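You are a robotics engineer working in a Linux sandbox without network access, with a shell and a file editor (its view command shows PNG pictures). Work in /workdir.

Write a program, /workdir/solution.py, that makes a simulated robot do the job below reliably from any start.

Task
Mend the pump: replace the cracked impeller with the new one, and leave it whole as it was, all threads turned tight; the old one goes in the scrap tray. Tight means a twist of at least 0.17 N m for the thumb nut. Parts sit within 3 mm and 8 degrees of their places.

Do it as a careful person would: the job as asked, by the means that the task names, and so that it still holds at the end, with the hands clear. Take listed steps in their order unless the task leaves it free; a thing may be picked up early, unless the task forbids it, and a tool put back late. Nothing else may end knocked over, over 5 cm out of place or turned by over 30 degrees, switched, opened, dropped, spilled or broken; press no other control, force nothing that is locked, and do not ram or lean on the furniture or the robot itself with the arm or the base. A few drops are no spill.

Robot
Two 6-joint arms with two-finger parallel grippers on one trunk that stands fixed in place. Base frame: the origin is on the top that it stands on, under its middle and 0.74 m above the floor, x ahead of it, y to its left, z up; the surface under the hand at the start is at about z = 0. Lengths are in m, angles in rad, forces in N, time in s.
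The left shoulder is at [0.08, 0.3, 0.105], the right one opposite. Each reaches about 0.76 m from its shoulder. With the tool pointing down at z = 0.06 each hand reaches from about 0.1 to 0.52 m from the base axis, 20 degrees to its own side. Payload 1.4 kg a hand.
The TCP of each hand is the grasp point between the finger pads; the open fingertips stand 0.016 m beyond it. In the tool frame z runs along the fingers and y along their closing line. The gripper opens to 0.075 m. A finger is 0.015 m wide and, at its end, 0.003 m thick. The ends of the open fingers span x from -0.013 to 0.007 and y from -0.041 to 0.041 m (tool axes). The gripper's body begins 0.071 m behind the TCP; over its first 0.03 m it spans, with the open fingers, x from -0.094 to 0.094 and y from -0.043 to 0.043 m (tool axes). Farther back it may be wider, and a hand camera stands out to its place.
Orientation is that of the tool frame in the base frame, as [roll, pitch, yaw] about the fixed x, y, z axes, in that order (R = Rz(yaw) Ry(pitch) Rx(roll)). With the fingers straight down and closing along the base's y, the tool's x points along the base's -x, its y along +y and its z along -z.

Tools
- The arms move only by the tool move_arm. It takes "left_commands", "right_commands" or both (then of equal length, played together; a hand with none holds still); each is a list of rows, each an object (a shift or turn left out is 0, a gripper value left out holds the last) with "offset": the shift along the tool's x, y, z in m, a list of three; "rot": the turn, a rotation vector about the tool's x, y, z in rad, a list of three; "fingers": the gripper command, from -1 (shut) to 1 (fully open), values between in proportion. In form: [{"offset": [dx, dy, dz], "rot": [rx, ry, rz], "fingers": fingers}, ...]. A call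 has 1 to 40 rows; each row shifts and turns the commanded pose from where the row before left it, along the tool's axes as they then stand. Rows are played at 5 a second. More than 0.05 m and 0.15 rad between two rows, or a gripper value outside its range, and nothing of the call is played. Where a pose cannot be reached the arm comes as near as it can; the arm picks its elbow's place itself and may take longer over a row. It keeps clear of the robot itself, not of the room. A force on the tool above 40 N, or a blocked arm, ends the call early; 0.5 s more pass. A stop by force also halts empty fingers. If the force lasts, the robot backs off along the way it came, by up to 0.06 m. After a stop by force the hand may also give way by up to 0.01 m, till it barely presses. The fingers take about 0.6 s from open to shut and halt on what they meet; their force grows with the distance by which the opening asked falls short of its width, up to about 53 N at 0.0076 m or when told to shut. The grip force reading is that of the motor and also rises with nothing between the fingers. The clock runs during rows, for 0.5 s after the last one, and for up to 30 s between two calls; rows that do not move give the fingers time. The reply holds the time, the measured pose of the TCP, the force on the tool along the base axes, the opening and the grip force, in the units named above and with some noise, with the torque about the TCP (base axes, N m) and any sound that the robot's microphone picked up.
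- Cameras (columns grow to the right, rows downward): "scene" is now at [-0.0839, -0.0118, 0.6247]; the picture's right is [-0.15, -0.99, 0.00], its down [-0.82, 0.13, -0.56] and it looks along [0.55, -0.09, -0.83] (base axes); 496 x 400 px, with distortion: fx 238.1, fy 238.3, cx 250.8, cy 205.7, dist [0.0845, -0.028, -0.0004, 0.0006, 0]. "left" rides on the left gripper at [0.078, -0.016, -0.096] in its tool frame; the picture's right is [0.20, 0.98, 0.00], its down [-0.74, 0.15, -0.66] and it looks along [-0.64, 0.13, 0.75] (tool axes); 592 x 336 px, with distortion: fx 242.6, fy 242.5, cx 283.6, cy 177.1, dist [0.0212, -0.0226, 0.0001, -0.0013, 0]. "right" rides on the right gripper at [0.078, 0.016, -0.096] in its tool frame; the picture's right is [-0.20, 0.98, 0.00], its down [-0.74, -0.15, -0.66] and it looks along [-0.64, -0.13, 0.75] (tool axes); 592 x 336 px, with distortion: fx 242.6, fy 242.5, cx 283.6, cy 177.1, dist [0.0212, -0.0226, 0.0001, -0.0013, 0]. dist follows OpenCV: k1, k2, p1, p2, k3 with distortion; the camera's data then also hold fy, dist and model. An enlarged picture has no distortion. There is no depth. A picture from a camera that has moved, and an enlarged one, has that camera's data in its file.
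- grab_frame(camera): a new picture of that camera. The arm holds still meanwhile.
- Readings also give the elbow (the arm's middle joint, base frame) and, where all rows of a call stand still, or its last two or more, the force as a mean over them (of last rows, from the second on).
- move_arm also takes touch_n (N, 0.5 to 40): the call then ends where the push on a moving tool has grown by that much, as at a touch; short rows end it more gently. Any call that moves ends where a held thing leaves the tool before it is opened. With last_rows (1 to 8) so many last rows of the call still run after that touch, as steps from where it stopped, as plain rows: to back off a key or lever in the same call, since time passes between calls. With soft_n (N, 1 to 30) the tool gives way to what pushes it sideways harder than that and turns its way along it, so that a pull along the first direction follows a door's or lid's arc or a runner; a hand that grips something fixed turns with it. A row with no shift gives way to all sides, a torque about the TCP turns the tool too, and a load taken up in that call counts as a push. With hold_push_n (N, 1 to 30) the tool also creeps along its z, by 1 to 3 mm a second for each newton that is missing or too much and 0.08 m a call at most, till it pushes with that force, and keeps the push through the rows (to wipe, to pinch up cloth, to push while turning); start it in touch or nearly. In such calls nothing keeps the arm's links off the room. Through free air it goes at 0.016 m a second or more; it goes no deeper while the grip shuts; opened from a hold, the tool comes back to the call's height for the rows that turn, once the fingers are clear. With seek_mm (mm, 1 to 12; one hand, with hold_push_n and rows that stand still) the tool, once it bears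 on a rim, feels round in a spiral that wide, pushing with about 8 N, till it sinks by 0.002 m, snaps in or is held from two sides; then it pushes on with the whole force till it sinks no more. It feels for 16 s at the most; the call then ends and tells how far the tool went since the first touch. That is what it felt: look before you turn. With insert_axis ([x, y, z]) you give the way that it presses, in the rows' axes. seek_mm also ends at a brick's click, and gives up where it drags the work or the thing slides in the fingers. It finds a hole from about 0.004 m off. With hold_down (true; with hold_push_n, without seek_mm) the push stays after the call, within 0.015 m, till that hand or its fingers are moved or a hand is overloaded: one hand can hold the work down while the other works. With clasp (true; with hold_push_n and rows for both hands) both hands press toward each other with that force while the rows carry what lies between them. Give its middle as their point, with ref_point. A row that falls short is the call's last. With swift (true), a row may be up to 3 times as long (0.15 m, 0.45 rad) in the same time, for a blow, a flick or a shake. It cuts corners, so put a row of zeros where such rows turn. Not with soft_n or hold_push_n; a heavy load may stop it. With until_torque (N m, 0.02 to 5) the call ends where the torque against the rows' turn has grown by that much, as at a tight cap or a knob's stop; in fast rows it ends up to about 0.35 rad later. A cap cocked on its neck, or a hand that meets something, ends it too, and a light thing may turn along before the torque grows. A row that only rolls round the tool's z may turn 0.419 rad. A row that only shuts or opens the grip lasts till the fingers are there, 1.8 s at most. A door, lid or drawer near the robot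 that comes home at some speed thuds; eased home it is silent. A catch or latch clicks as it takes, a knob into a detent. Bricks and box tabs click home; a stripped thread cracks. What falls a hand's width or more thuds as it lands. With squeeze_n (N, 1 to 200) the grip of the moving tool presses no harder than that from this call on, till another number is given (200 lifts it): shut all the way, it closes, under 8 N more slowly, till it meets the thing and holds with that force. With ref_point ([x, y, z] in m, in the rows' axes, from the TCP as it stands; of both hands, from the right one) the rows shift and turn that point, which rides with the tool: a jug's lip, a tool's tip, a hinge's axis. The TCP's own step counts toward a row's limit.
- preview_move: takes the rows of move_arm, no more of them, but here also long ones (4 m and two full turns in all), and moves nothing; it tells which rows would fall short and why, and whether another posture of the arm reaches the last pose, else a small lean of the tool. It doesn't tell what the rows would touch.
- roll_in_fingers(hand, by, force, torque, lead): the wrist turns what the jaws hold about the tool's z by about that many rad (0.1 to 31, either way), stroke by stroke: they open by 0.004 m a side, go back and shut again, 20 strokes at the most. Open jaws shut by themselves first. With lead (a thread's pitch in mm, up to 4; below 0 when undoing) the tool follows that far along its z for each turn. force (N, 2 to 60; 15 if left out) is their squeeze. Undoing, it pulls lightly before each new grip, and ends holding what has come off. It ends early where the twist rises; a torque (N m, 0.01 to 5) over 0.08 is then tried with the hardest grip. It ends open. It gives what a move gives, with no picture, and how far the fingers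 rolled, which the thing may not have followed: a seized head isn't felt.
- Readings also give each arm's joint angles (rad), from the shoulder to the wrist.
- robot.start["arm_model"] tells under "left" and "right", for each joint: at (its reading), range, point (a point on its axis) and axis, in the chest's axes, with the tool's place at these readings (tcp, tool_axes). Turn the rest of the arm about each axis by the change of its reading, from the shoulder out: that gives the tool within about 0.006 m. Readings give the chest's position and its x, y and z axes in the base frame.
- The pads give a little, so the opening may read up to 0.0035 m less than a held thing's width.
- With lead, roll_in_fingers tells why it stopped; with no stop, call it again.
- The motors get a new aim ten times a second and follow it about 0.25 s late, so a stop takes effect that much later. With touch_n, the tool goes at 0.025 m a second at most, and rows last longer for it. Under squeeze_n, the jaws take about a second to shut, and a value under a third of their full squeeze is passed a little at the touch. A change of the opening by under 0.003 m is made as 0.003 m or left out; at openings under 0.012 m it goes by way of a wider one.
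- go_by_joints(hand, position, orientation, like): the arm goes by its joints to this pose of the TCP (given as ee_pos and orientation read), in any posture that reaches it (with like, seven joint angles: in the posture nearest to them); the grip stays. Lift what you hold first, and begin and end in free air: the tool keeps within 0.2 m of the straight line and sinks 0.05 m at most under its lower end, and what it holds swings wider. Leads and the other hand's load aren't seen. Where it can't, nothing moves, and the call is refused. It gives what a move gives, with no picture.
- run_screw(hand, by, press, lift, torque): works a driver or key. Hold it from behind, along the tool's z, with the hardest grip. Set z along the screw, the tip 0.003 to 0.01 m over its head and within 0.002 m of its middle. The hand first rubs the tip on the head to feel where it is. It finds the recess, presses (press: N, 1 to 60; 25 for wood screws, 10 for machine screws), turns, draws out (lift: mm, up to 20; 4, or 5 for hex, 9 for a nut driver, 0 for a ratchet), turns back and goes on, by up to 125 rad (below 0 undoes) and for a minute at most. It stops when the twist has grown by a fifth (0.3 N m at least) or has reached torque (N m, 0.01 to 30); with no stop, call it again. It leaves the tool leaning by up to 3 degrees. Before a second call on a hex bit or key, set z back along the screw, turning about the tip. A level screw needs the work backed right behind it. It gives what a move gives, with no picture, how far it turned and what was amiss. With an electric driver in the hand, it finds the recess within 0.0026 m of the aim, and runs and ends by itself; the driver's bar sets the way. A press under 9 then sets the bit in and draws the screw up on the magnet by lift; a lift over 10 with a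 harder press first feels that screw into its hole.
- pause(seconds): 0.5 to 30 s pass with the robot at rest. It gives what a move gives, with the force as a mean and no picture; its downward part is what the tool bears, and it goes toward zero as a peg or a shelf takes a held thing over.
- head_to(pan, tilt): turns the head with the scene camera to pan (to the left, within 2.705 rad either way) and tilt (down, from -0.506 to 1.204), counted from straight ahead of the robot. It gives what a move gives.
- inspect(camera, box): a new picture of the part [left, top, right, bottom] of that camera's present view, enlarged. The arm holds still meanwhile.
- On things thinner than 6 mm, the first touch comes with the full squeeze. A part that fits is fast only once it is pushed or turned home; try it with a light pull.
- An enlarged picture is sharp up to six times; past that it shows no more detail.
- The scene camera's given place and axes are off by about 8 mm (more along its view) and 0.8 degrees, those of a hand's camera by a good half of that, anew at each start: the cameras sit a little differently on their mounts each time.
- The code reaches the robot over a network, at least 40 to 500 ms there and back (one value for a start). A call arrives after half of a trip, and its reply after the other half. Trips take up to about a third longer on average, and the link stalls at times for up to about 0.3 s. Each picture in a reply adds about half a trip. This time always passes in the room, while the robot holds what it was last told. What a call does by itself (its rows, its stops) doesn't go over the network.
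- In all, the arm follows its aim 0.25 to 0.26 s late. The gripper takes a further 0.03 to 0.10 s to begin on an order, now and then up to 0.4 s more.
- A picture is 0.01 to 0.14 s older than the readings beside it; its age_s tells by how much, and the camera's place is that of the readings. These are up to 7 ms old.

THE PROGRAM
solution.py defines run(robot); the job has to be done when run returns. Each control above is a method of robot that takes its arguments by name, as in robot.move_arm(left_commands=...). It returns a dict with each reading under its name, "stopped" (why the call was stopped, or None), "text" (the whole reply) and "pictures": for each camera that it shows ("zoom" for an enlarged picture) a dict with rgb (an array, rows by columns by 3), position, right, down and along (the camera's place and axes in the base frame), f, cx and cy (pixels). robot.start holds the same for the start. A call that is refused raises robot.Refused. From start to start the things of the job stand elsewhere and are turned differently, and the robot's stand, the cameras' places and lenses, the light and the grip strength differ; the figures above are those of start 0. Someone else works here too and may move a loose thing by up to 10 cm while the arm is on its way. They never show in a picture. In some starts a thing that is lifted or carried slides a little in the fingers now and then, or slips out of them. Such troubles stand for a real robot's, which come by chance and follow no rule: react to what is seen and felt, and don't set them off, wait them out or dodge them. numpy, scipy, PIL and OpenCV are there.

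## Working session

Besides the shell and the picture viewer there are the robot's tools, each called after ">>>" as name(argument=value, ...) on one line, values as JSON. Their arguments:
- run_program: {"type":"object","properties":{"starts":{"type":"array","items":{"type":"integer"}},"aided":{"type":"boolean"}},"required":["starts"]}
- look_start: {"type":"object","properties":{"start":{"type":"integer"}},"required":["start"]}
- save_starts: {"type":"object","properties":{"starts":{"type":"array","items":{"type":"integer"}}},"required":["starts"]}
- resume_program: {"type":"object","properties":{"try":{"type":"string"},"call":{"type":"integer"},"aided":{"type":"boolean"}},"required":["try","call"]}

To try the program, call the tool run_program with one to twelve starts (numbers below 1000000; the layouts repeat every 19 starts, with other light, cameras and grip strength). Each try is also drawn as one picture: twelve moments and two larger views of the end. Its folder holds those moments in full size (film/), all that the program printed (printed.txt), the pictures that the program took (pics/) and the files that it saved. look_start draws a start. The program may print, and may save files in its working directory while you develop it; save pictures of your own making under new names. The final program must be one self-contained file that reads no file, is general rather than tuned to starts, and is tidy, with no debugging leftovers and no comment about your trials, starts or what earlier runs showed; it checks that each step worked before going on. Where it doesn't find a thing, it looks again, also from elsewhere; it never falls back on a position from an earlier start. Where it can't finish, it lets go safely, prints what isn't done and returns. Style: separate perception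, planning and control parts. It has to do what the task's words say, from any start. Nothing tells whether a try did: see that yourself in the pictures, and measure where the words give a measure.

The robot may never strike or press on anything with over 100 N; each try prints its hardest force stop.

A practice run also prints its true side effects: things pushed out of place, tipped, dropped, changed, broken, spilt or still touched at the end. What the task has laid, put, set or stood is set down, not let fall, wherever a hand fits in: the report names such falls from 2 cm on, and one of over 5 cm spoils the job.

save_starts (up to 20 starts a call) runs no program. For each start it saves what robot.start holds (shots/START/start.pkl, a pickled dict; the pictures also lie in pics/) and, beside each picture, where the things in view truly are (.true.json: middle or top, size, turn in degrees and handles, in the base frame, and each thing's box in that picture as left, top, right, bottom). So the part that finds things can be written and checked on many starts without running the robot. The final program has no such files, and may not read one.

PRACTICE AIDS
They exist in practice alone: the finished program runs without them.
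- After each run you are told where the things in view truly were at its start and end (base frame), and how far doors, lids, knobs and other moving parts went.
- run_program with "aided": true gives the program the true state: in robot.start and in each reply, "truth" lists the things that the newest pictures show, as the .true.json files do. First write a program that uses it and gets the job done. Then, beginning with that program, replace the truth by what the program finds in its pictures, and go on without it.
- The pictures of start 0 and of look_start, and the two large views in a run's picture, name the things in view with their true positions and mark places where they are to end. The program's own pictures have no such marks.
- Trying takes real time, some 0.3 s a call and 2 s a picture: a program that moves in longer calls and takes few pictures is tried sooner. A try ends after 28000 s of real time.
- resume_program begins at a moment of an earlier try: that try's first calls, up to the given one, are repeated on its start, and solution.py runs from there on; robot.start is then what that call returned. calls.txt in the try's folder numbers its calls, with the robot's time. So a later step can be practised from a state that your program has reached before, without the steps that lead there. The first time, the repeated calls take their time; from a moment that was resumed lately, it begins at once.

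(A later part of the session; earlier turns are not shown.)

View /tmp/a.png

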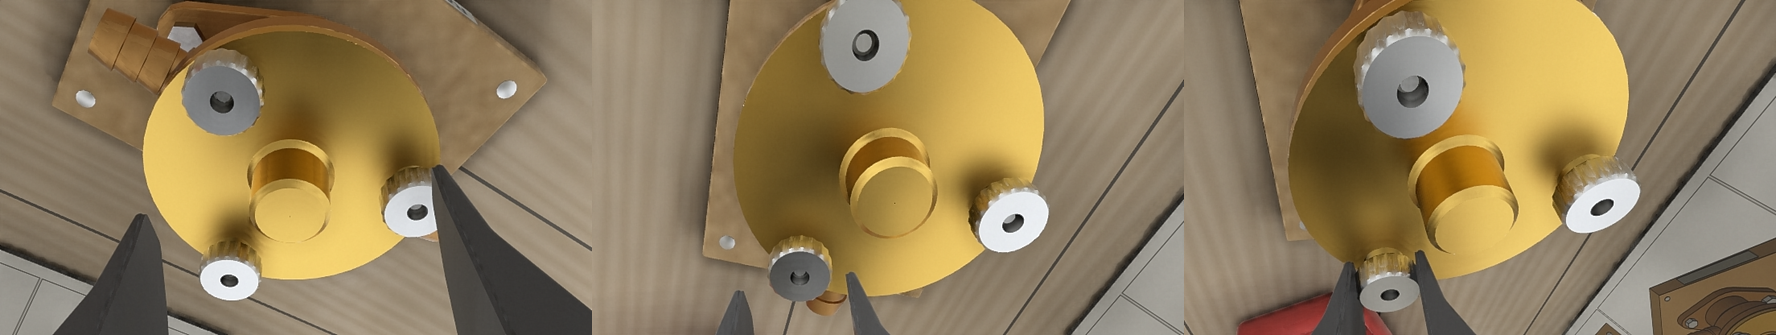

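```bash
cd /workdir; ls dev; cat dev/geo.py dev/kin.py
```

```text
ba0.py
ba1.py
ba2.py
ba3.py
base.py
ctl.py
fit.py
geo.py
kin.py
parts.py
t1.py
t2.py
import numpy as np, cv2
from scipy.spatial.transform import Rotation as Rot
from scipy.optimize import least_squares
np.set_printoptions(precision=4, suppress=True, linewidth=160)

def pose(p=(0, 0, 0), R=None):
    T = np.eye(4)
    T[:3, 3] = p
    if R is not None:
        T[:3, :3] = R
    return T
def turn(v): return Rot.from_rotvec(v).as_matrix()
def inv(T): return pose(-T[:3, :3].T @ T[:3, 3], T[:3, :3].T)
def apply(T, P): return np.asarray(P) @ T[:3, :3].T + T[:3, 3]
def nudge(T, x): return T @ pose(x[:3], turn(x[3:]))

class View:
    def __init__(s, pic):
        rgb = pic['rgb']
        s.f, s.c = pic['f'], np.array([pic['cx'], pic['cy']])
        if 'dist' in pic:
            K = np.array([[s.f, 0, s.c[0]], [0, pic['fy'], s.c[1]], [0, 0, 1]])
            K2 = K.copy(); K2[1, 1] = s.f
            rgb = cv2.undistort(rgb, K, np.array(pic['dist'], float), None, K2)
        s.rgb = rgb
        R = Rot.from_matrix(np.c_[pic['right'], pic['down'], pic['along']]).as_matrix()
        s.T = pose(pic['position'], R)
        s.img = cv2.GaussianBlur(rgb.astype(np.float32), (0, 0), 0.8)
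    def px(s, P): return s.c + s.f * P[..., :2] / P[..., 2:]
    def ray(s, u):
        u = np.asarray(u, float)
        d = np.concatenate([(u - s.c) / s.f, np.ones(u.shape[:-1] + (1,))], -1)
        return d / np.linalg.norm(d, axis=-1, keepdims=True)

def show(v, sets, scale=2, box=None):
    im = cv2.resize(v.rgb[:, :, ::-1], None, fx=scale, fy=scale, interpolation=cv2.INTER_CUBIC)
    for U, col in sets:
        for u in U:
            if np.all(np.abs(u) < 5000):
                cv2.circle(im, (int(round(((u[0] + .5) * scale - .5) * 16)), int(round(((u[1] + .5) * scale - .5) * 16))), 14, col, -1, cv2.LINE_AA, 4)
    return im
def ring(x, y, z, r, n=60):
    a = np.arange(n) * 2 * np.pi / n
    return np.c_[x + r * np.cos(a), y + r * np.sin(a), np.full(n, z)]
from geo import *
class Chain:
    def __init__(s, model, chest):
        s.idx = [i for i, a in enumerate(model['axis']) if np.linalg.norm(a) > 0.5]
        g = lambda k: np.array(model[k], float)[s.idx]
        s.at, s.point, s.axis = g('at'), g('point') + chest, g('axis')
        s.axis /= np.linalg.norm(s.axis, axis=1, keepdims=True)
        s.lo, s.hi = g('range').T
        s.home = pose(np.array(model['tcp']) + chest, Rot.from_matrix(np.array(model['tool_axes']).T).as_matrix())
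    def fk(s, q, jac=False):
        Rs = Rot.from_rotvec(s.axis * (q - s.at)[:, None]).as_matrix()
        T = np.eye(4); A = np.zeros((6, 3)); P = np.zeros((6, 3))
        for i in range(6):
            A[i], P[i] = T[:3, :3] @ s.axis[i], apply(T, s.point[i])
            T = T @ pose(s.point[i] - Rs[i] @ s.point[i], Rs[i])
        T = T @ s.home
        return (T, np.r_[np.cross(A, T[:3, 3] - P).T, A.T]) if jac else T
    def ik(s, T, q):
        q = np.array(q, float)
        for _ in range(30):
            F, J = s.fk(q, True)
            e = gap(F, T)
            if np.abs(e).max() < 1e-6: break
            d = np.linalg.solve(J.T @ J + 1e-6 * np.eye(6), J.T @ e)
            q += d * min(1, 0.4 / np.abs(d).max())
        return q
def gap(A, B): return np.r_[B[:3, 3] - A[:3, 3], Rot.from_matrix(B[:3, :3] @ A[:3, :3].T).as_rotvec()]
def down(yaw): return Rot.from_euler('xyz', [np.pi, 0, np.pi + yaw]).as_matrix()
def row(A, B):
    D = inv(A) @ B
    return dict(offset=D[:3, 3].tolist(), rot=Rot.from_matrix(D[:3, :3]).as_rotvec().tolist())
```

```bash
cd /workdir; cat dev/fit.py dev/parts.py
```

```text
from geo import *
import geo
LIGHT = np.array([1.0, 0, 0]); YELLOW = np.array([0, 1.0, 0]); ANY = np.zeros(3)
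def features(rgb, blur=0.8):
    r, g, b = np.moveaxis(np.log(cv2.GaussianBlur(rgb.astype(np.float32), (0, 0), blur) + 14), 2, 0)
    return np.dstack([(r + g + b) / 3, 0.45 * r + 0.55 * g - b, 2.0 * (r - g)]).astype(np.float32)

class Edges:
    """points, tangents, outward directions, expected inside-minus-outside contrast, facing, weight"""
    def __init__(s, P, along, out, sign, face, weight, tag):
        n = len(P)
        s.P, s.along, s.out = P, np.broadcast_to(along, (n, 3)), np.broadcast_to(out, (n, 3))
        s.sign, s.face, s.weight = np.broadcast_to(sign, (n, 3)), np.broadcast_to(face, n), np.broadcast_to(weight, n)
        s.tag = np.broadcast_to(np.array(tag, dtype='U12'), n)
def rim(x, y, z, r, n, sign=ANY, face=0, weight=1.0, tag=''):
    a = (np.arange(n) + .5) * 2 * np.pi / n
    out = np.c_[np.cos(a), np.sin(a), np.zeros(n)]
    return Edges(np.array([x, y, z]) + r * out, np.cross([0, 0, 1], out), out, sign, face, weight, tag)
def line(a, b, out, n, sign=ANY, face=0, weight=1.0, tag=''):
    a, b = np.array(a, float), np.array(b, float)
    return Edges(a + np.outer((np.arange(n) + .5) / n, b - a), (b - a) / np.linalg.norm(b - a), np.array(out, float), sign, face, weight, tag)
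def join(es):
    return Edges(*[np.concatenate([getattr(e, k) for e in es]) for k in ('P', 'along', 'out', 'sign', 'face', 'weight', 'tag')])
def pick(e, m):
    return Edges(*[getattr(e, k)[m] for k in ('P', 'along', 'out', 'sign', 'face', 'weight', 'tag')])
def hidden(P, eye, posts):
    d = eye - P
    hid = np.zeros(len(P), bool)
    for x, y, z0, z1, r in posts:
        t0, t1 = (z0 - P[:, 2]) / d[:, 2], (z1 - P[:, 2]) / d[:, 2]
        lo, hi = np.maximum(np.minimum(t0, t1), 0), np.minimum(np.maximum(t0, t1), 1)
        q = P[:, :2] - (x, y)
        t = np.clip(-(q * d[:, :2]).sum(1) / ((d[:, :2] ** 2).sum(1) + 1e-12), lo, hi)
        hid |= (hi > lo + 0.004) & (np.linalg.norm(q + t[:, None] * d[:, :2], axis=1) < r)
    return hid
def visible(v, T, e, posts, mask=None):
    eye = inv(T)[:3, 3]
    d = eye - e.P; d /= np.linalg.norm(d, axis=1, keepdims=True)
    c = (d * e.out).sum(1)
    ok = (e.face == 0) | ((e.face > 0) & (c > 0.08)) | ((e.face < 0) & (c < 0.08))
    ok &= ~hidden(e.P, eye, posts)
    C = apply(T, e.P); U = v.px(C)
    h, w = v.rgb.shape[:2]
    ok &= (C[:, 2] > 0.02) & (U[:, 0] > 3) & (U[:, 0] < w - 4) & (U[:, 1] > 3) & (U[:, 1] < h - 4)
    if mask is not None:
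        Ui = np.clip(np.round(U).astype(int), 0, (w - 1, h - 1))
        ok &= mask[Ui[:, 1], Ui[:, 0]] == 0
    return pick(e, ok)
def normals(v, T, e):
    U = v.px(apply(T, e.P))
    t = v.px(apply(T, e.P + 1e-4 * e.along)) - U
    o = v.px(apply(T, e.P + 1e-4 * e.out)) - U
    n = np.c_[t[:, 1], -t[:, 0]] / np.linalg.norm(t, axis=1, keepdims=True)
    return U, n * np.where((n * o).sum(1) < 0, -1, 1)[:, None]
def profile(v, U, n, sign, reach):
    if not hasattr(v, 'F'): v.F = features(v.rgb)
    s = np.arange(-reach - 1, reach + 1.01, 0.5)
    t = np.c_[-n[:, 1], n[:, 0]]
    pr = 0
    for k in (-1, 0, 1):
        X = (U[:, None] + s[None, :, None] * n[:, None] + k * t[:, None]).astype(np.float32)
        pr = pr + cv2.remap(v.F, X[..., 0], X[..., 1], cv2.INTER_LINEAR, borderMode=cv2.BORDER_REPLICATE) / 3
    g = pr[:, :-4] - pr[:, 4:]
    mag = np.linalg.norm(g, axis=2)
    sg = np.einsum('nsc,nc->ns', g, sign)
    return s[2:-2], np.where(np.any(sign != 0, axis=1)[:, None], np.maximum(sg, 0), mag)
def measure(v, U, n, sign, reach):
    s, g = profile(v, U, n, sign, reach)
    peak = np.zeros_like(g, bool)
    peak[:, 1:-1] = (g[:, 1:-1] >= g[:, :-2]) & (g[:, 1:-1] > g[:, 2:])
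    score = np.where(peak, np.minimum(g, 0.25) * np.exp(-(s / reach) ** 2), 0)
    k = np.clip(score.argmax(1), 1, len(s) - 2); i = np.arange(len(U))
    a, b, c = g[i, k - 1], g[i, k], g[i, k + 1]
    off = s[k] + 0.5 * np.clip(0.5 * (a - c) / np.minimum(a - 2 * b + c, -1e-6), -1, 1)
    return off, np.where(score.max(1) > 0, np.clip((b - 0.03) / 0.1, 0, 1), 0)
def refine(v, T0, e, posts, mask=None, reaches=(8, 5, 3, 2, 2), sigma=(.01, .01, .01, .1, .1, .1), T=None):
    T = T0 if T is None else T
    for reach in reaches:
        ev = visible(v, T, e, posts, mask)
        U, n = normals(v, T, ev)
        off, w = measure(v, U, n, ev.sign, reach)
        goal = U + off[:, None] * n
        for _ in range(4):
            C = apply(T, ev.P)
            r = ((goal - v.px(C)) * n).sum(1)
            gc = np.c_[n, -(n * C[:, :2]).sum(1) / C[:, 2]] * (v.f / C[:, 2:]) @ T[:3, :3]
            J = np.c_[gc, np.cross(ev.P, gc)]
            W = w * ev.weight / (1 + (r / (0.25 * reach)) ** 2) / 1.0 ** 2
            D = inv(T) @ T0
            x0 = np.r_[D[:3, 3], Rot.from_matrix(D[:3, :3]).as_rotvec()]
            Pm = np.diag(1 / np.array(sigma) ** 2)
            H = J.T @ (W[:, None] * J) + Pm
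            T = nudge(T, np.linalg.solve(H, J.T @ (W * r) + Pm @ x0))
    return T, dict(e=ev, goal=goal, n=n, w=w, r=r, H=H)

def search(v, T0, e, posts, mask=None, span=0.015, depths=(0,), yaws=(0,), keep=3, step=None):
    """coarse search: shifts across the view, along the view and turns about the part's axis"""
    mid = apply(T0, e.P.mean(0))
    ppm = v.f / mid[2]
    step = step or max(1.5, span * ppm / 16)
    F = features(v.rgb, 0.6 * step)
    gx, gy = (cv2.Sobel(F, cv2.CV_32F, a, 1 - a, ksize=3) * (step / 4) for a in (1, 0))
    if mask is not None:
        gx[mask > 0] = gy[mask > 0] = 0
    G = cv2.copyMakeBorder(np.dstack([gx, gy]), 1, 1, 1, 1, cv2.BORDER_CONSTANT, value=0) if False else np.pad(np.dstack([gx, gy]), ((1, 1), (1, 1), (0, 0)))
    k = int(span * ppm / step + 0.5)
    S = np.stack(np.meshgrid(np.arange(-k, k + 1), np.arange(-k, k + 1)), -1).reshape(-1, 2) * step
    found = []
    for yaw in yaws:
        for d in depths:
            T = pose(mid / np.linalg.norm(mid) * d) @ nudge(T0, [0, 0, 0, 0, 0, yaw])
            ev = visible(v, T, e, posts)
            if len(ev.P) < 8: continue
            U, n = normals(v, T, ev)
            X = np.clip(np.round(U[None] + S[:, None]).astype(int) + 1, 0, (G.shape[1] - 1, G.shape[0] - 1))
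            g = G[X[..., 1], X[..., 0]]
            across = -(g[..., :3] * n[:, :1] + g[..., 3:] * n[:, 1:])
            along = g[..., :3] * n[:, 1:] - g[..., 3:] * n[:, :1]
            val = np.where(np.any(ev.sign != 0, axis=1), (across * ev.sign).sum(2), np.linalg.norm(across, axis=2)) - np.linalg.norm(along, axis=2)
            score = np.clip(val / 0.15, 0, 1) @ ev.weight / ev.weight.sum()
            b = score.argmax()
            found.append((score[b], pose(np.r_[S[b] * (mid[2] + d) / v.f, 0]) @ T))
    found.sort(key=lambda f: -f[0])
    return [f[1] for f in found[:keep]], step
def support(info):
    w = info['e'].weight
    return float((w * info['w'] * (np.abs(info['r']) < 1.0)).sum() / max(w.sum(), 1))
def finger_edges(w, eye):
    es = []
    for s in (-1, 1):
        y = s * (w / 2 + .0001)
        if s * (y - eye[1]) > 0.008:
            es.append(line((.005, y, .016), (-.004, y, .016), (0, 0, 1), 12, -LIGHT))
            es.append(line((-.00846, y, .013), (-.03104, y, -.02), (-1, 0, 1), 30, -LIGHT))
        y = s * w / 2
        es.append(line((.007, y + s * .00287, .0132), (.007, y + s * .00662, -.0078), (0, s, 0), 20, -LIGHT))
        es.append(line((.007, y + s * .0085, -.0147), (.007, y + s * .01488, -.03), (0, s, 0), 12, -LIGHT))
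        es.append(line((.006, y + s * .0008, .016), (.006, y + s * .0018, .016), (0, 0, 1), 4, -LIGHT))
    return join(es)
from fit import *
STUDS = [0.041 * np.array([np.cos(a), np.sin(a)]) for a in np.radians([0, 120, 240])]
def board_edges():
    es = []
    for a in (1, -1):
        es += [rim(a * .05, b * .073, .0162, .0041, 14, -YELLOW, tag='screw') for b in (1, -1)]
        es.append(line((a * .062, -.078, .015), (a * .062, .078, .015), (a, 0, 0), 24, YELLOW, face=-1, weight=.5, tag='board'))
        es.append(line((-.056, a * .085, .015), (.056, a * .085, .015), (0, a, 0), 18, YELLOW, face=-1, weight=.5, tag='board'))
    posts = [(0, 0, .06, .0715, .0497), (0, 0, .015, .06, .036)] + [(0, s * y, .038, .06, .013) for s in (1, -1) for y in (.05, .062, .074)]
    return es, posts
def cover_edges(z):
    es = [rim(0, 0, z + .004, .05, 100, YELLOW, face=-1, tag='cover'), rim(0, 0, z + .004, .05, 100, face=1, weight=.4, tag='covern'),
          rim(0, 0, z + .004, .0151, 30, face=1, weight=.5, tag='kb'), rim(0, 0, z + .006, .0129, 36, -LIGHT, face=1, tag='k0'), rim(0, 0, z + .0226, .0129, 36, LIGHT, face=1, tag='k1')]
    return es, [(0, 0, z + .006, z + .0226, .0127), (0, 0, z - .004, z + .0036, .0497)]
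def nut_edges(x, y, z):
    return [rim(x, y, z + .016, .0106, 36, -YELLOW, tag='nt'), rim(x, y, z + .016, .0032, 18, -LIGHT, tag='nh')], [(x, y, z + .005, z + .0155, .012), (x, y, z, z + .005, .008)]
def assemble(*ps):
    return join([e for p in ps for e in p[0]]), [q for p in ps for q in p[1]]
def finger_mask(v, T, w, pad=0.0012):
    m = np.zeros(v.rgb.shape[:2], np.uint8)
    for s in (-1, 1):
        sec = [[(x, s * (w / 2 + y), z) for x in (.007, -.0064 - .684 * (.016 - z)) for y in (0, t)] for z, t in ((.016, .0024), (-.012, .0074), (-.052, .024))]
        for a, b in zip(sec, sec[1:]):
            cv2.fillConvexPoly(m, cv2.convexHull(np.round(v.px(apply(T, a + b))).astype(np.int32)), 1)
    B = [(x, y, z) for x in (.01, -.094) for y in (-.06, .06) for z in (-.052, -.068)]
    cv2.fillConvexPoly(m, cv2.convexHull(np.round(v.px(apply(T, B))).astype(np.int32)), 1)
    k = 2 * int(pad * v.f / .13 + 1.5) + 1
    return cv2.dilate(m, cv2.getStructuringElement(cv2.MORPH_ELLIPSE, (k, k)))
```

```bash
cd /workdir; cat dev/ctl.py; cat /tmp/e.py; cat build.py; ls runs; cat runs/010_start0/calls.txt
```

```text
from kin import *
from parts import *
import itertools, pickle
STICK = np.array([.008, .016, .013, .009, .010, .011])
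SLIDE = np.array([.005, .010, .007, .005, .008, .007])
SCATTER = np.array([.0015, .003, .0035, .003, .0015, .003])
LOG = []
def log(*a):
    with open('log.txt', 'a') as f: print(*a, file=f)
class Hand:
    def __init__(s, robot, side):
        s.robot, s.side = robot, side
        s.chain = Chain(robot.start['arm_model'][side], np.array([0, 0, .105]))
        s.bias = np.zeros(6); s.mount = None
        s.take(robot.start); s.qc = s.q.copy()
    def take(s, r):
        s.last = r; k = s.side + '_'
        s.read = pose(r[k + 'ee_pos'], Rot.from_euler('xyz', r[k + 'orientation']).as_matrix())
        s.q = s.chain.ik(s.read, np.array(r[k + 'joint angles'])[s.chain.idx])
        s.f, s.tq, s.w, s.g, s.t = np.array(r[k + 'wrist_force']), np.array(r[k + 'wrist_torque']), r[k + 'opening'], r[k + 'grip_force'], r['time_s']
        return r
    @property
    def T(s): return s.chain.fk(s.q + s.bias)
    def note(s, tag=''):
        T = s.T
        extra = [l for l in s.last['text'].split('\n') if not l.startswith(('left_', 'right_', 'chest', 'head', 'time_s', 'left joints', 'right joints'))]
        log(tag, 't', s.t, 'p', (T[:3, 3] * 1000).round(1), 'tilt', np.degrees(T[:2, 2]).round(1), 'q6 %.2f' % s.q[5], 'sl', (s.slack * 1000).round().astype(int), 'f', s.f, 'tq', s.tq, 'w', s.w, s.g, s.last['stopped'] or '', *extra)
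    def sync(s):
        T = s.read
        s.take(s.robot.go_by_joints(hand=s.side, position=T[:3, 3].tolist(), orientation=Rot.from_matrix(T[:3, :3]).as_euler('xyz').tolist()))
        s.qc = s.chain.ik(T, s.q)
    @property
    def slack(s): return s.qc - s.q
    def play(s, qs, fingers=None, hold=1, **kw):
        rows, qc = [], s.qc
        for q in qs:
            if np.isscalar(q): rows.append(dict(fingers=float(np.clip(q / .0375 - 1, -1, 1)))); continue
            q = np.clip(q, s.chain.lo + .004, s.chain.hi - .004)
            rows.append(row(s.chain.fk(qc), s.chain.fk(q))); qc = q
        rows += [{} for _ in range(hold)]
        if fingers is not None: rows[0]['fingers'] = fingers
        r = s.take(s.robot.move_arm(**{s.side + '_commands': rows}, **kw))
        s.qc = qc
        return r
    def path(s, A, T, step=0.02, rstep=0.12, q=None):
        d = gap(A, T)
        n = int(max(1, np.ceil(np.linalg.norm(d[:3]) / step), np.ceil(np.linalg.norm(d[3:]) / rstep)))
        qs = [s.chain.ik(A, s.q + s.bias if q is None else q)]
        for i in range(1, n + 1):
            qs.append(s.chain.ik(pose(A[:3, 3] + d[:3] * i / n, turn(d[3:] * i / n) @ A[:3, :3]), qs[-1]))
        qs = np.array(qs); dq = np.diff(qs, axis=0)
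        return list(qs[1:] - s.bias + np.clip(dq / 0.003, -1, 1) * SLIDE)
    def move(s, T, step=0.02, rstep=0.12, **kw):
        return s.play(s.path(s.T, T, step, rstep), **kw)
    def settle(s, T, tol=(.0005, .0005, .001, .012, .012, .015), tries=8):
        W = 1 / np.array(tol)
        for it in range(tries):
            F, J = s.chain.fk(s.q + s.bias, True)
            e = gap(F, T) * W; J = J * W[:, None]
            log('   settle', it, (gap(F, T)[:3] * 1000).round(1), np.degrees(gap(F, T)[3:]).round(1))
            if np.hypot(*e[:2]) < 1 and np.abs(e[2:]).max() < 1: return True
            best = None
            for m in itertools.product((False, True), repeat=6):
                m = np.array(m)
                if not m.any(): continue
                dq = np.zeros(6); dq[m] = np.linalg.lstsq(J[:, m], e, rcond=None)[0]
                cost = ((e - J @ dq) ** 2).sum() + ((J[:, m] * SCATTER[m]) ** 2).sum() * 0.5
                if best is None or cost < best[0]: best = cost, dq
            dq = best[1]; q0 = s.q.copy(); s0 = s.slack.copy()
            goal = s.q + dq + np.sign(dq) * SLIDE
            kick = s.q + np.sign(dq) * np.maximum(np.abs(dq) + SLIDE, STICK * 1.15)
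            s.play([kick, goal])
            LOG.append((dq, s.q - q0, s0, s.slack.copy()))
        return False
    def grip(s, w, n=0, **kw):
        return s.play([float(w)], hold=n, **kw)
    def look(s, P=None, tag=''):
        if P is None: r = s.robot.grab_frame(camera=s.side)
        else:
            C = apply(inv(s.T @ s.mount), P); U = np.array([283.6, 177.1]) + 242.6 * C[:, :2] / C[:, 2:]
            a, b = np.clip(U.min(0), 0, (591, 335)), np.clip(U.max(0), 1, (592, 336))
            r = s.robot.inspect(camera=s.side, box=[int(a[0]), int(a[1]), int(b[0]), int(b[1])])
        pic = list(r['pictures'].values())[0]
        PICS.append(dict(tag=tag, pic=pic, T=s.T, w=s.w, q=s.q, mount=s.mount, side=s.side, read=s.read, truth=r.get('truth')))
        return View(pic)
    def calibrate(s):
        pic = list(s.robot.inspect(camera=s.side, box=[190, 110, 380, 220])['pictures'].values())[0]
        v = View(pic); T0 = inv(v.T) @ s.read; e = finger_edges(s.w, inv(T0)[:3, 3])
        Ts, _ = search(v, T0, e, [], span=.012, depths=np.arange(-.016, .0161, .002))
        T, info = max((refine(v, T0, e, [], T=T, reaches=(6, 4, 2, 2), sigma=(.01, .01, .01, .007, .007, .007)) for T in Ts), key=lambda r: support(r[1]))
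        s.mount = inv(T); log('mount', s.mount[:3, 3], support(info))
    def sight(s, Tw, model, P, span=0.004, tag='', depths=(0,), yaws=(0,), update=True):
        v = s.look(apply(Tw, P), tag); e, posts = model
        mask = finger_mask(v, inv(s.mount), s.w)
        T0 = inv(s.T @ s.mount) @ Tw
        Ts, step = search(v, T0, e, posts, mask, span=span, depths=depths, yaws=yaws)
        T, info = max((refine(v, T0, e, posts, mask, T=T) for T in Ts), key=lambda r: support(r[1]))
        Tt = Tw @ inv(T) @ inv(s.mount); d = gap(s.T, Tt)
        log('sight', tag, 'support %.2f' % support(info), (d[:3] * 1000).round(1), np.degrees(d[3:]).round(1))
        PICS[-1]['fit'] = T
        if update: s.bias = s.chain.ik(Tt, s.q + s.bias) - s.q
        return T
PICS = []
def dump(**kw):
    pickle.dump(dict(pics=PICS, log=LOG, **kw), open('log.pkl', 'wb'))

class Counted:
    def __init__(s, robot, n=0): s.robot, s.n, s.start, s.Refused = robot, n, robot.start, robot.Refused
    def __getattr__(s, k):
        def f(**kw):
            s.n += 1
            return getattr(s.robot, k)(**kw)
        return f
def save(name, robot, *hands, **kw):
    pickle.dump(dict(n=robot.n, hands=[{k: v for k, v in h.__dict__.items() if k not in ('robot', 'chain', 'last')} for h in hands], model=robot.start['arm_model'], **kw), open('ck_%s.pkl' % name, 'wb'))
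    log('checkpoint', name, robot.n)
def restore(path, robot):
    d = pickle.load(open('/workdir/runs/' + path, 'rb'))
    robot.start['arm_model'] = d['model']; robot = Counted(robot, d['n']); hs = []
    for st in d['hands']:
        h = Hand.__new__(Hand); h.__dict__.update(st); h.robot = robot; h.last = robot.start
        h.chain = Chain(d['model'][h.side], np.array([0, 0, .105])); hs.append(h)
    return robot, hs, d
def run(robot):
  robot = Counted(robot)
  try:
    tr = {t['name']: t for t in robot.start['truth']}
    Tp = pose(tr['pump cover']['centre'][:2] + [0])
    h = Hand(robot, 'right')
    h.calibrate()
    closed = assemble(board_edges(), cover_edges(.072), *[nut_edges(*n, .076) for n in STUDS])
    box = np.vstack([ring(0, 0, .07, .06, 12), ring(0, 0, .1, .05, 12)])
    R = down(0.75)
    h.move(pose([0.3, -0.25, 0.15], down(0.2))); h.note('pre'); h.sync(); h.note('sync')
    h.move(pose(Tp[:3, 3] + [0, 0, .135] + .02 * R[:, 0], R)); h.note()
    h.sight(Tp, closed, box, span=.02, depths=(-.012, -.006, 0, .006, .012), tag='first')
    N = apply(Tp, np.r_[STUDS[2], 0])
    y0, y1 = .7 - 1.85, .7 + 1.85
    h.move(pose(N + [0, 0, .118], down(y0)), fingers=-.1); h.note()
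    h.sight(Tp, closed, box, tag='over')
    h.settle(pose(N + [0, 0, .118], down(y0)))
    z = .0995
    h.move(pose(N + [0, 0, z], down(y0)), step=.007); h.note('down')
    h.grip(0, squeeze_n=30); h.note('grip')
    save('gripped', robot, h)
    for k in range(5):
        h.play([h.qc - np.array([0,0,0,0,0,.012])], hold=4); h.note('break'); log(h.last.get('right_mean force'))
    rest = assemble(board_edges(), cover_edges(.072), *[nut_edges(*n, .076) for n in STUDS[:2]])
    h.move(pose(N + [0, 0, z], down(y1)), rstep=.42, swift=True); h.note('turn')
    h.sight(Tp, rest, box, tag='end')
    corr = np.zeros(3)
    def nut():
        t = [t for t in h.last['truth'] if 'nut' in t['name']][-1]; return t['centre'], t['yaw'], t['tilt']
    for i in range(22):
        off = h.T[:3, :3].T @ (N + [0, 0, z] - h.T[:3, 3]); log('nut in tool', (off * 1000).round(1), nut())
        corr[0] += 0.5 * off[0]
        z += .00059
        A = pose(N + [0, 0, z], down(y1)); M = pose(N + [0, 0, z], down(.7)) @ pose(corr / 2); B = pose(N + [0, 0, z], down(y0)) @ pose(corr)
        E = pose(N + [0, 0, z + .0005], down(y1))
        qs = [.033] + h.path(A, M, rstep=.42) + h.path(M, B, rstep=.42) + [0.] + h.path(B, M, rstep=.42) + h.path(M, E, rstep=.42)
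        h.play(qs, swift=True, hold=0); h.note('stroke %d' % i)
        if i >= 5:
            z0 = h.T[2, 3]
            h.move(pose([0, 0, .008]) @ h.T, hold=0); h.note('  pull')
            if h.T[2, 3] - z0 > .004: break
    save('free', robot, h)
    log(nut())
    h.sight(Tp, rest, box, tag='free')
    h.move(pose([0, 0, .012]) @ h.T); h.note('up')
    h.sight(Tp, rest, box, tag='free')
    h.look(apply(h.T, ring(0,0,.02,.025)), tag='nut')
  finally:
    dump(bias=h.bias, mount=h.mount)
import sys,re
out=[]
for f in sys.argv[1:]:
    out.append(''.join(l for l in open(f) if not re.match(r'(from (geo|fit|kin|ctl|parts) import|import (geo|fit)\b)',l)))
open('solution.py','w').write('\n'.join(out))
002_start17
003_start17
004_start0
005_start0
006_start0
007_start0
007_start1
007_start2
008_start0
009_start0
010_start0
1 0.1 s inspect
2 2.5 s move_arm
3 3.3 s go_by_joints
4 6.2 s move_arm
5 6.3 s inspect
6 10.7 s move_arm
7 10.8 s inspect
8 12.2 s move_arm
9 13.4 s move_arm
10 14.8 s move_arm
11 16.2 s move_arm
12 17.8 s move_arm
13 19.4 s move_arm
14 21.1 s move_arm
15 22.7 s move_arm
16 24.3 s move_arm
17 26.5 s move_arm
18 26.6 s inspect
```

View /workdir/start0/pics/000_scene.png

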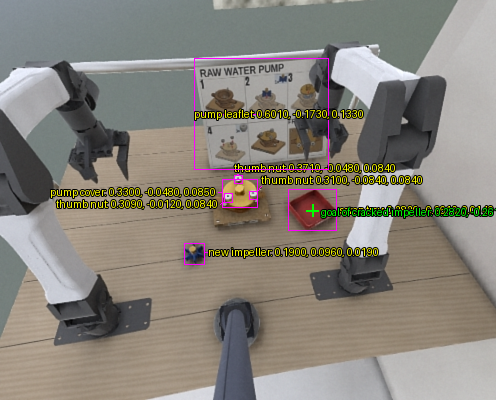

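```bash
cd /workdir; cat runs/010_start0/log.txt | cut -c1-260; ls runs/010_start0 runs/010_start0/pics; python -c "
import pickle
d=pickle.load(open('shots/0/start.pkl','rb'))
print(d.keys()); 
import json
print(json.dumps(json.load(open('shots/0/pics/000_scene.true.json'))))
" ; ls shots/0/pics
```

```text
mount [ 0.0875  0.018  -0.1029] 0.8770491803278688
pre t 2.5 p [ 298.9 -251.2  149.5] tilt [-0.2 -0. ] q6 0.00 sl [ 9 -8  2  5  5 11] f [2.3 0.4 1.5] tq [0.01 0.   0.04] w 0.075 0.1 
sync t 3.3 p [ 299.2 -251.3  149.4] tilt [-0.2 -0. ] q6 0.00 sl [ 1 -1  1  0  0  0] f [ 0.3  1.  -0.5] tq [-0.02 -0.01 -0.02] w 0.075 0.0 
 t 6.2 p [314.  -62.2 132.9] tilt [-0.2  0.2] q6 -0.00 sl [  6  18 -27  17   6  -4] f [-2.2 -2.3 -1.8] tq [ 0.07  0.02 -0.03] w 0.075 0.1 
sight first support 0.79 [ 0.3  4.5 -1.1] [-0.2 -2.1  0.9]
 t 10.7 p [310.3 -83.4 117.4] tilt [-0.1  0. ] q6 1.72 sl [ -3 -14  10  -5  -5  11] f [1.5 1.1 1. ] tq [-0.07  0.02  0.05] w 0.0333 0.0 
sight over support 0.74 [-1.7 -0.2  1.9] [0.3 0.  0.3]
   settle 0 [ 0.9  0.2 -1.3] [-0.3 -0.1 -0.4]
   settle 1 [-0.1  1.  -0.1] [0.1 0.1 0.1]
   settle 2 [ 0.5  0.1 -0.4] [-0.2 -0.2  0.3]
down t 14.8 p [308.7 -83.1  98.2] tilt [-0.1 -0.1] q6 1.74 sl [-2  7  3 -2  3 -5] f [-0.3 -0.4  1.3] tq [0.   0.   0.02] w 0.0333 0.0 
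grip t 16.2 p [309.3 -83.1  97.2] tilt [-0.   0.1] q6 1.74 sl [ 0  8 -2  5  5 -5] f [-0.4  0.3  1.7] tq [-0.04 -0.06 -0.03] w 0.0219 26.6 
checkpoint gripped 11
break t 17.8 p [309.1 -83.1  97.2] tilt [-0.   0.1] q6 1.73 sl [  0   8  -2   5   5 -14] f [-0.7 -0.8  0.3] tq [-0.04  0.01 -0.03] w 0.0219 26.0 
[-1.28, -0.72, 0.41]
break t 19.4 p [309.1 -83.2  97.2] tilt [-0.   0.1] q6 1.73 sl [  0   7  -1   4   5 -22] f [-1.1 -0.8  0.2] tq [-0.02  0.09 -0.11] w 0.0219 26.3 
[-1.54, -0.27, 0.0]
break t 21.1 p [309.3 -83.5  97.2] tilt [0.1 0.1] q6 1.72 sl [  1   7  -1   6   4 -22] f [0.2 0.7 0.3] tq [-0.07  0.12 -0.12] w 0.0219 26.2 
[-0.57, 0.0, 0.24]
break t 22.7 p [309.2 -83.4  97.2] tilt [0.2 0.1] q6 1.71 sl [  0   7   0   8   4 -23] f [-0.1 -0.2  1.2] tq [-0.11  0.17 -0.1 ] w 0.0219 25.9 
[-0.01, 0.34, 0.67]
break t 24.3 p [308.9 -83.1  97.2] tilt [0.3 0.2] q6 1.70 sl [ -1   8  -2  11   3 -26] f [0.7 0.6 2. ] tq [-0.15  0.14 -0.11] w 0.0219 25.7 
[0.2, 0.56, 0.91]
turn t 26.5 p [303.3 -76.4  96.1] tilt [  8.3 -12.4] q6 2.08 sl [  92   16   -8  -46 -264  -23] f [  8.3 -16.6   0. ] tq [-0.02  0.19 -0.04] w 0.0222 28.2 
sight end support 0.72 [ 4.3 -3.3  0.1] [-0.8 -0.7 -0.9]
nut in tool [-4.8  1.3 -2. ] ([0.309, -0.084, 0.084], -94.0, 0)
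runs/010_start0:
calls.txt
ck_gripped.pkl
film
film.png
log.pkl
log.txt
pics
printed.txt
solution.py

runs/010_start0/pics:
000_left.json
000_left.png
000_right.json
000_right.png
000_scene.json
000_scene.png
001_zoom.json
001_zoom.png
006_zoom.json
006_zoom.png
008_zoom.json
008_zoom.png
022_zoom.json
022_zoom.png
dict_keys(['stopped', 'text', 'time_s', 'left_ee_pos', 'left_orientation', 'left_wrist_force', 'left_wrist_torque', 'left_opening', 'left_grip_force', 'left_joint angles', 'left_elbow', 'right_ee_pos', 'right_orientation', 'right_wrist_force', 'right_wrist_torque', 'right_opening', 'right_grip_force', 'right_joint angles', 'right_elbow', 'chest position', 'chest axes', 'head pan, tilt', 'pictures', 'arm_model'])
{"time_s": 0.0, "things": [{"name": "new impeller", "centre": [0.19, 0.096, 0.019], "size": [0.055, 0.048, 0.039], "yaw": 63.0, "tilt": 0, "foot_top_z": [0.0, 0.039], "box": [184, 243, 204, 264]}, {"name": "pump cover", "centre": [0.33, -0.048, 0.085], "size": [0.1, 0.1, 0.025], "yaw": -90.0, "tilt": 0, "foot_top_z": [0.072, 0.097], "box": [222, 179, 257, 207]}, {"name": "thumb nut", "centre": [0.371, -0.048, 0.084], "size": [0.023, 0.023, 0.016], "yaw": -90.0, "tilt": 0, "foot_top_z": [0.076, 0.092], "box": [234, 175, 242, 183]}, {"name": "thumb nut", "centre": [0.309, -0.012, 0.084], "size": [0.023, 0.023, 0.016], "yaw": -90.0, "tilt": 0, "foot_top_z": [0.076, 0.092], "box": [224, 193, 232, 202]}, {"name": "thumb nut", "centre": [0.31, -0.084, 0.084], "size": [0.023, 0.023, 0.016], "yaw": -90.0, "tilt": 0, "foot_top_z": [0.076, 0.092], "box": [249, 191, 257, 199]}, {"name": "scrap", "top": [0.282, -0.261, 0.004], "size": [0.104, 0.094], "yaw": -67.0}, {"name": "scrap tray", "centre": [0.282, -0.261, 0.014], "size": [0.11, 0.1, 0.028], "yaw": -67.0, "tilt":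 0, "foot_top_z": [0.0, 0.028], "box": [288, 189, 336, 230]}, {"name": "pump leaflet", "centre": [0.601, -0.173, 0.133], "size": [0.42, 0.193, 0.265], "yaw": -90.0, "tilt": 0, "foot_top_z": [0.0, 0.265], "box": [194, 58, 328, 169]}]}
000_left.json
000_left.png
000_left.true.json
000_right.json
000_right.png
000_right.true.json
000_scene.json
000_scene.png
000_scene.true.json
```

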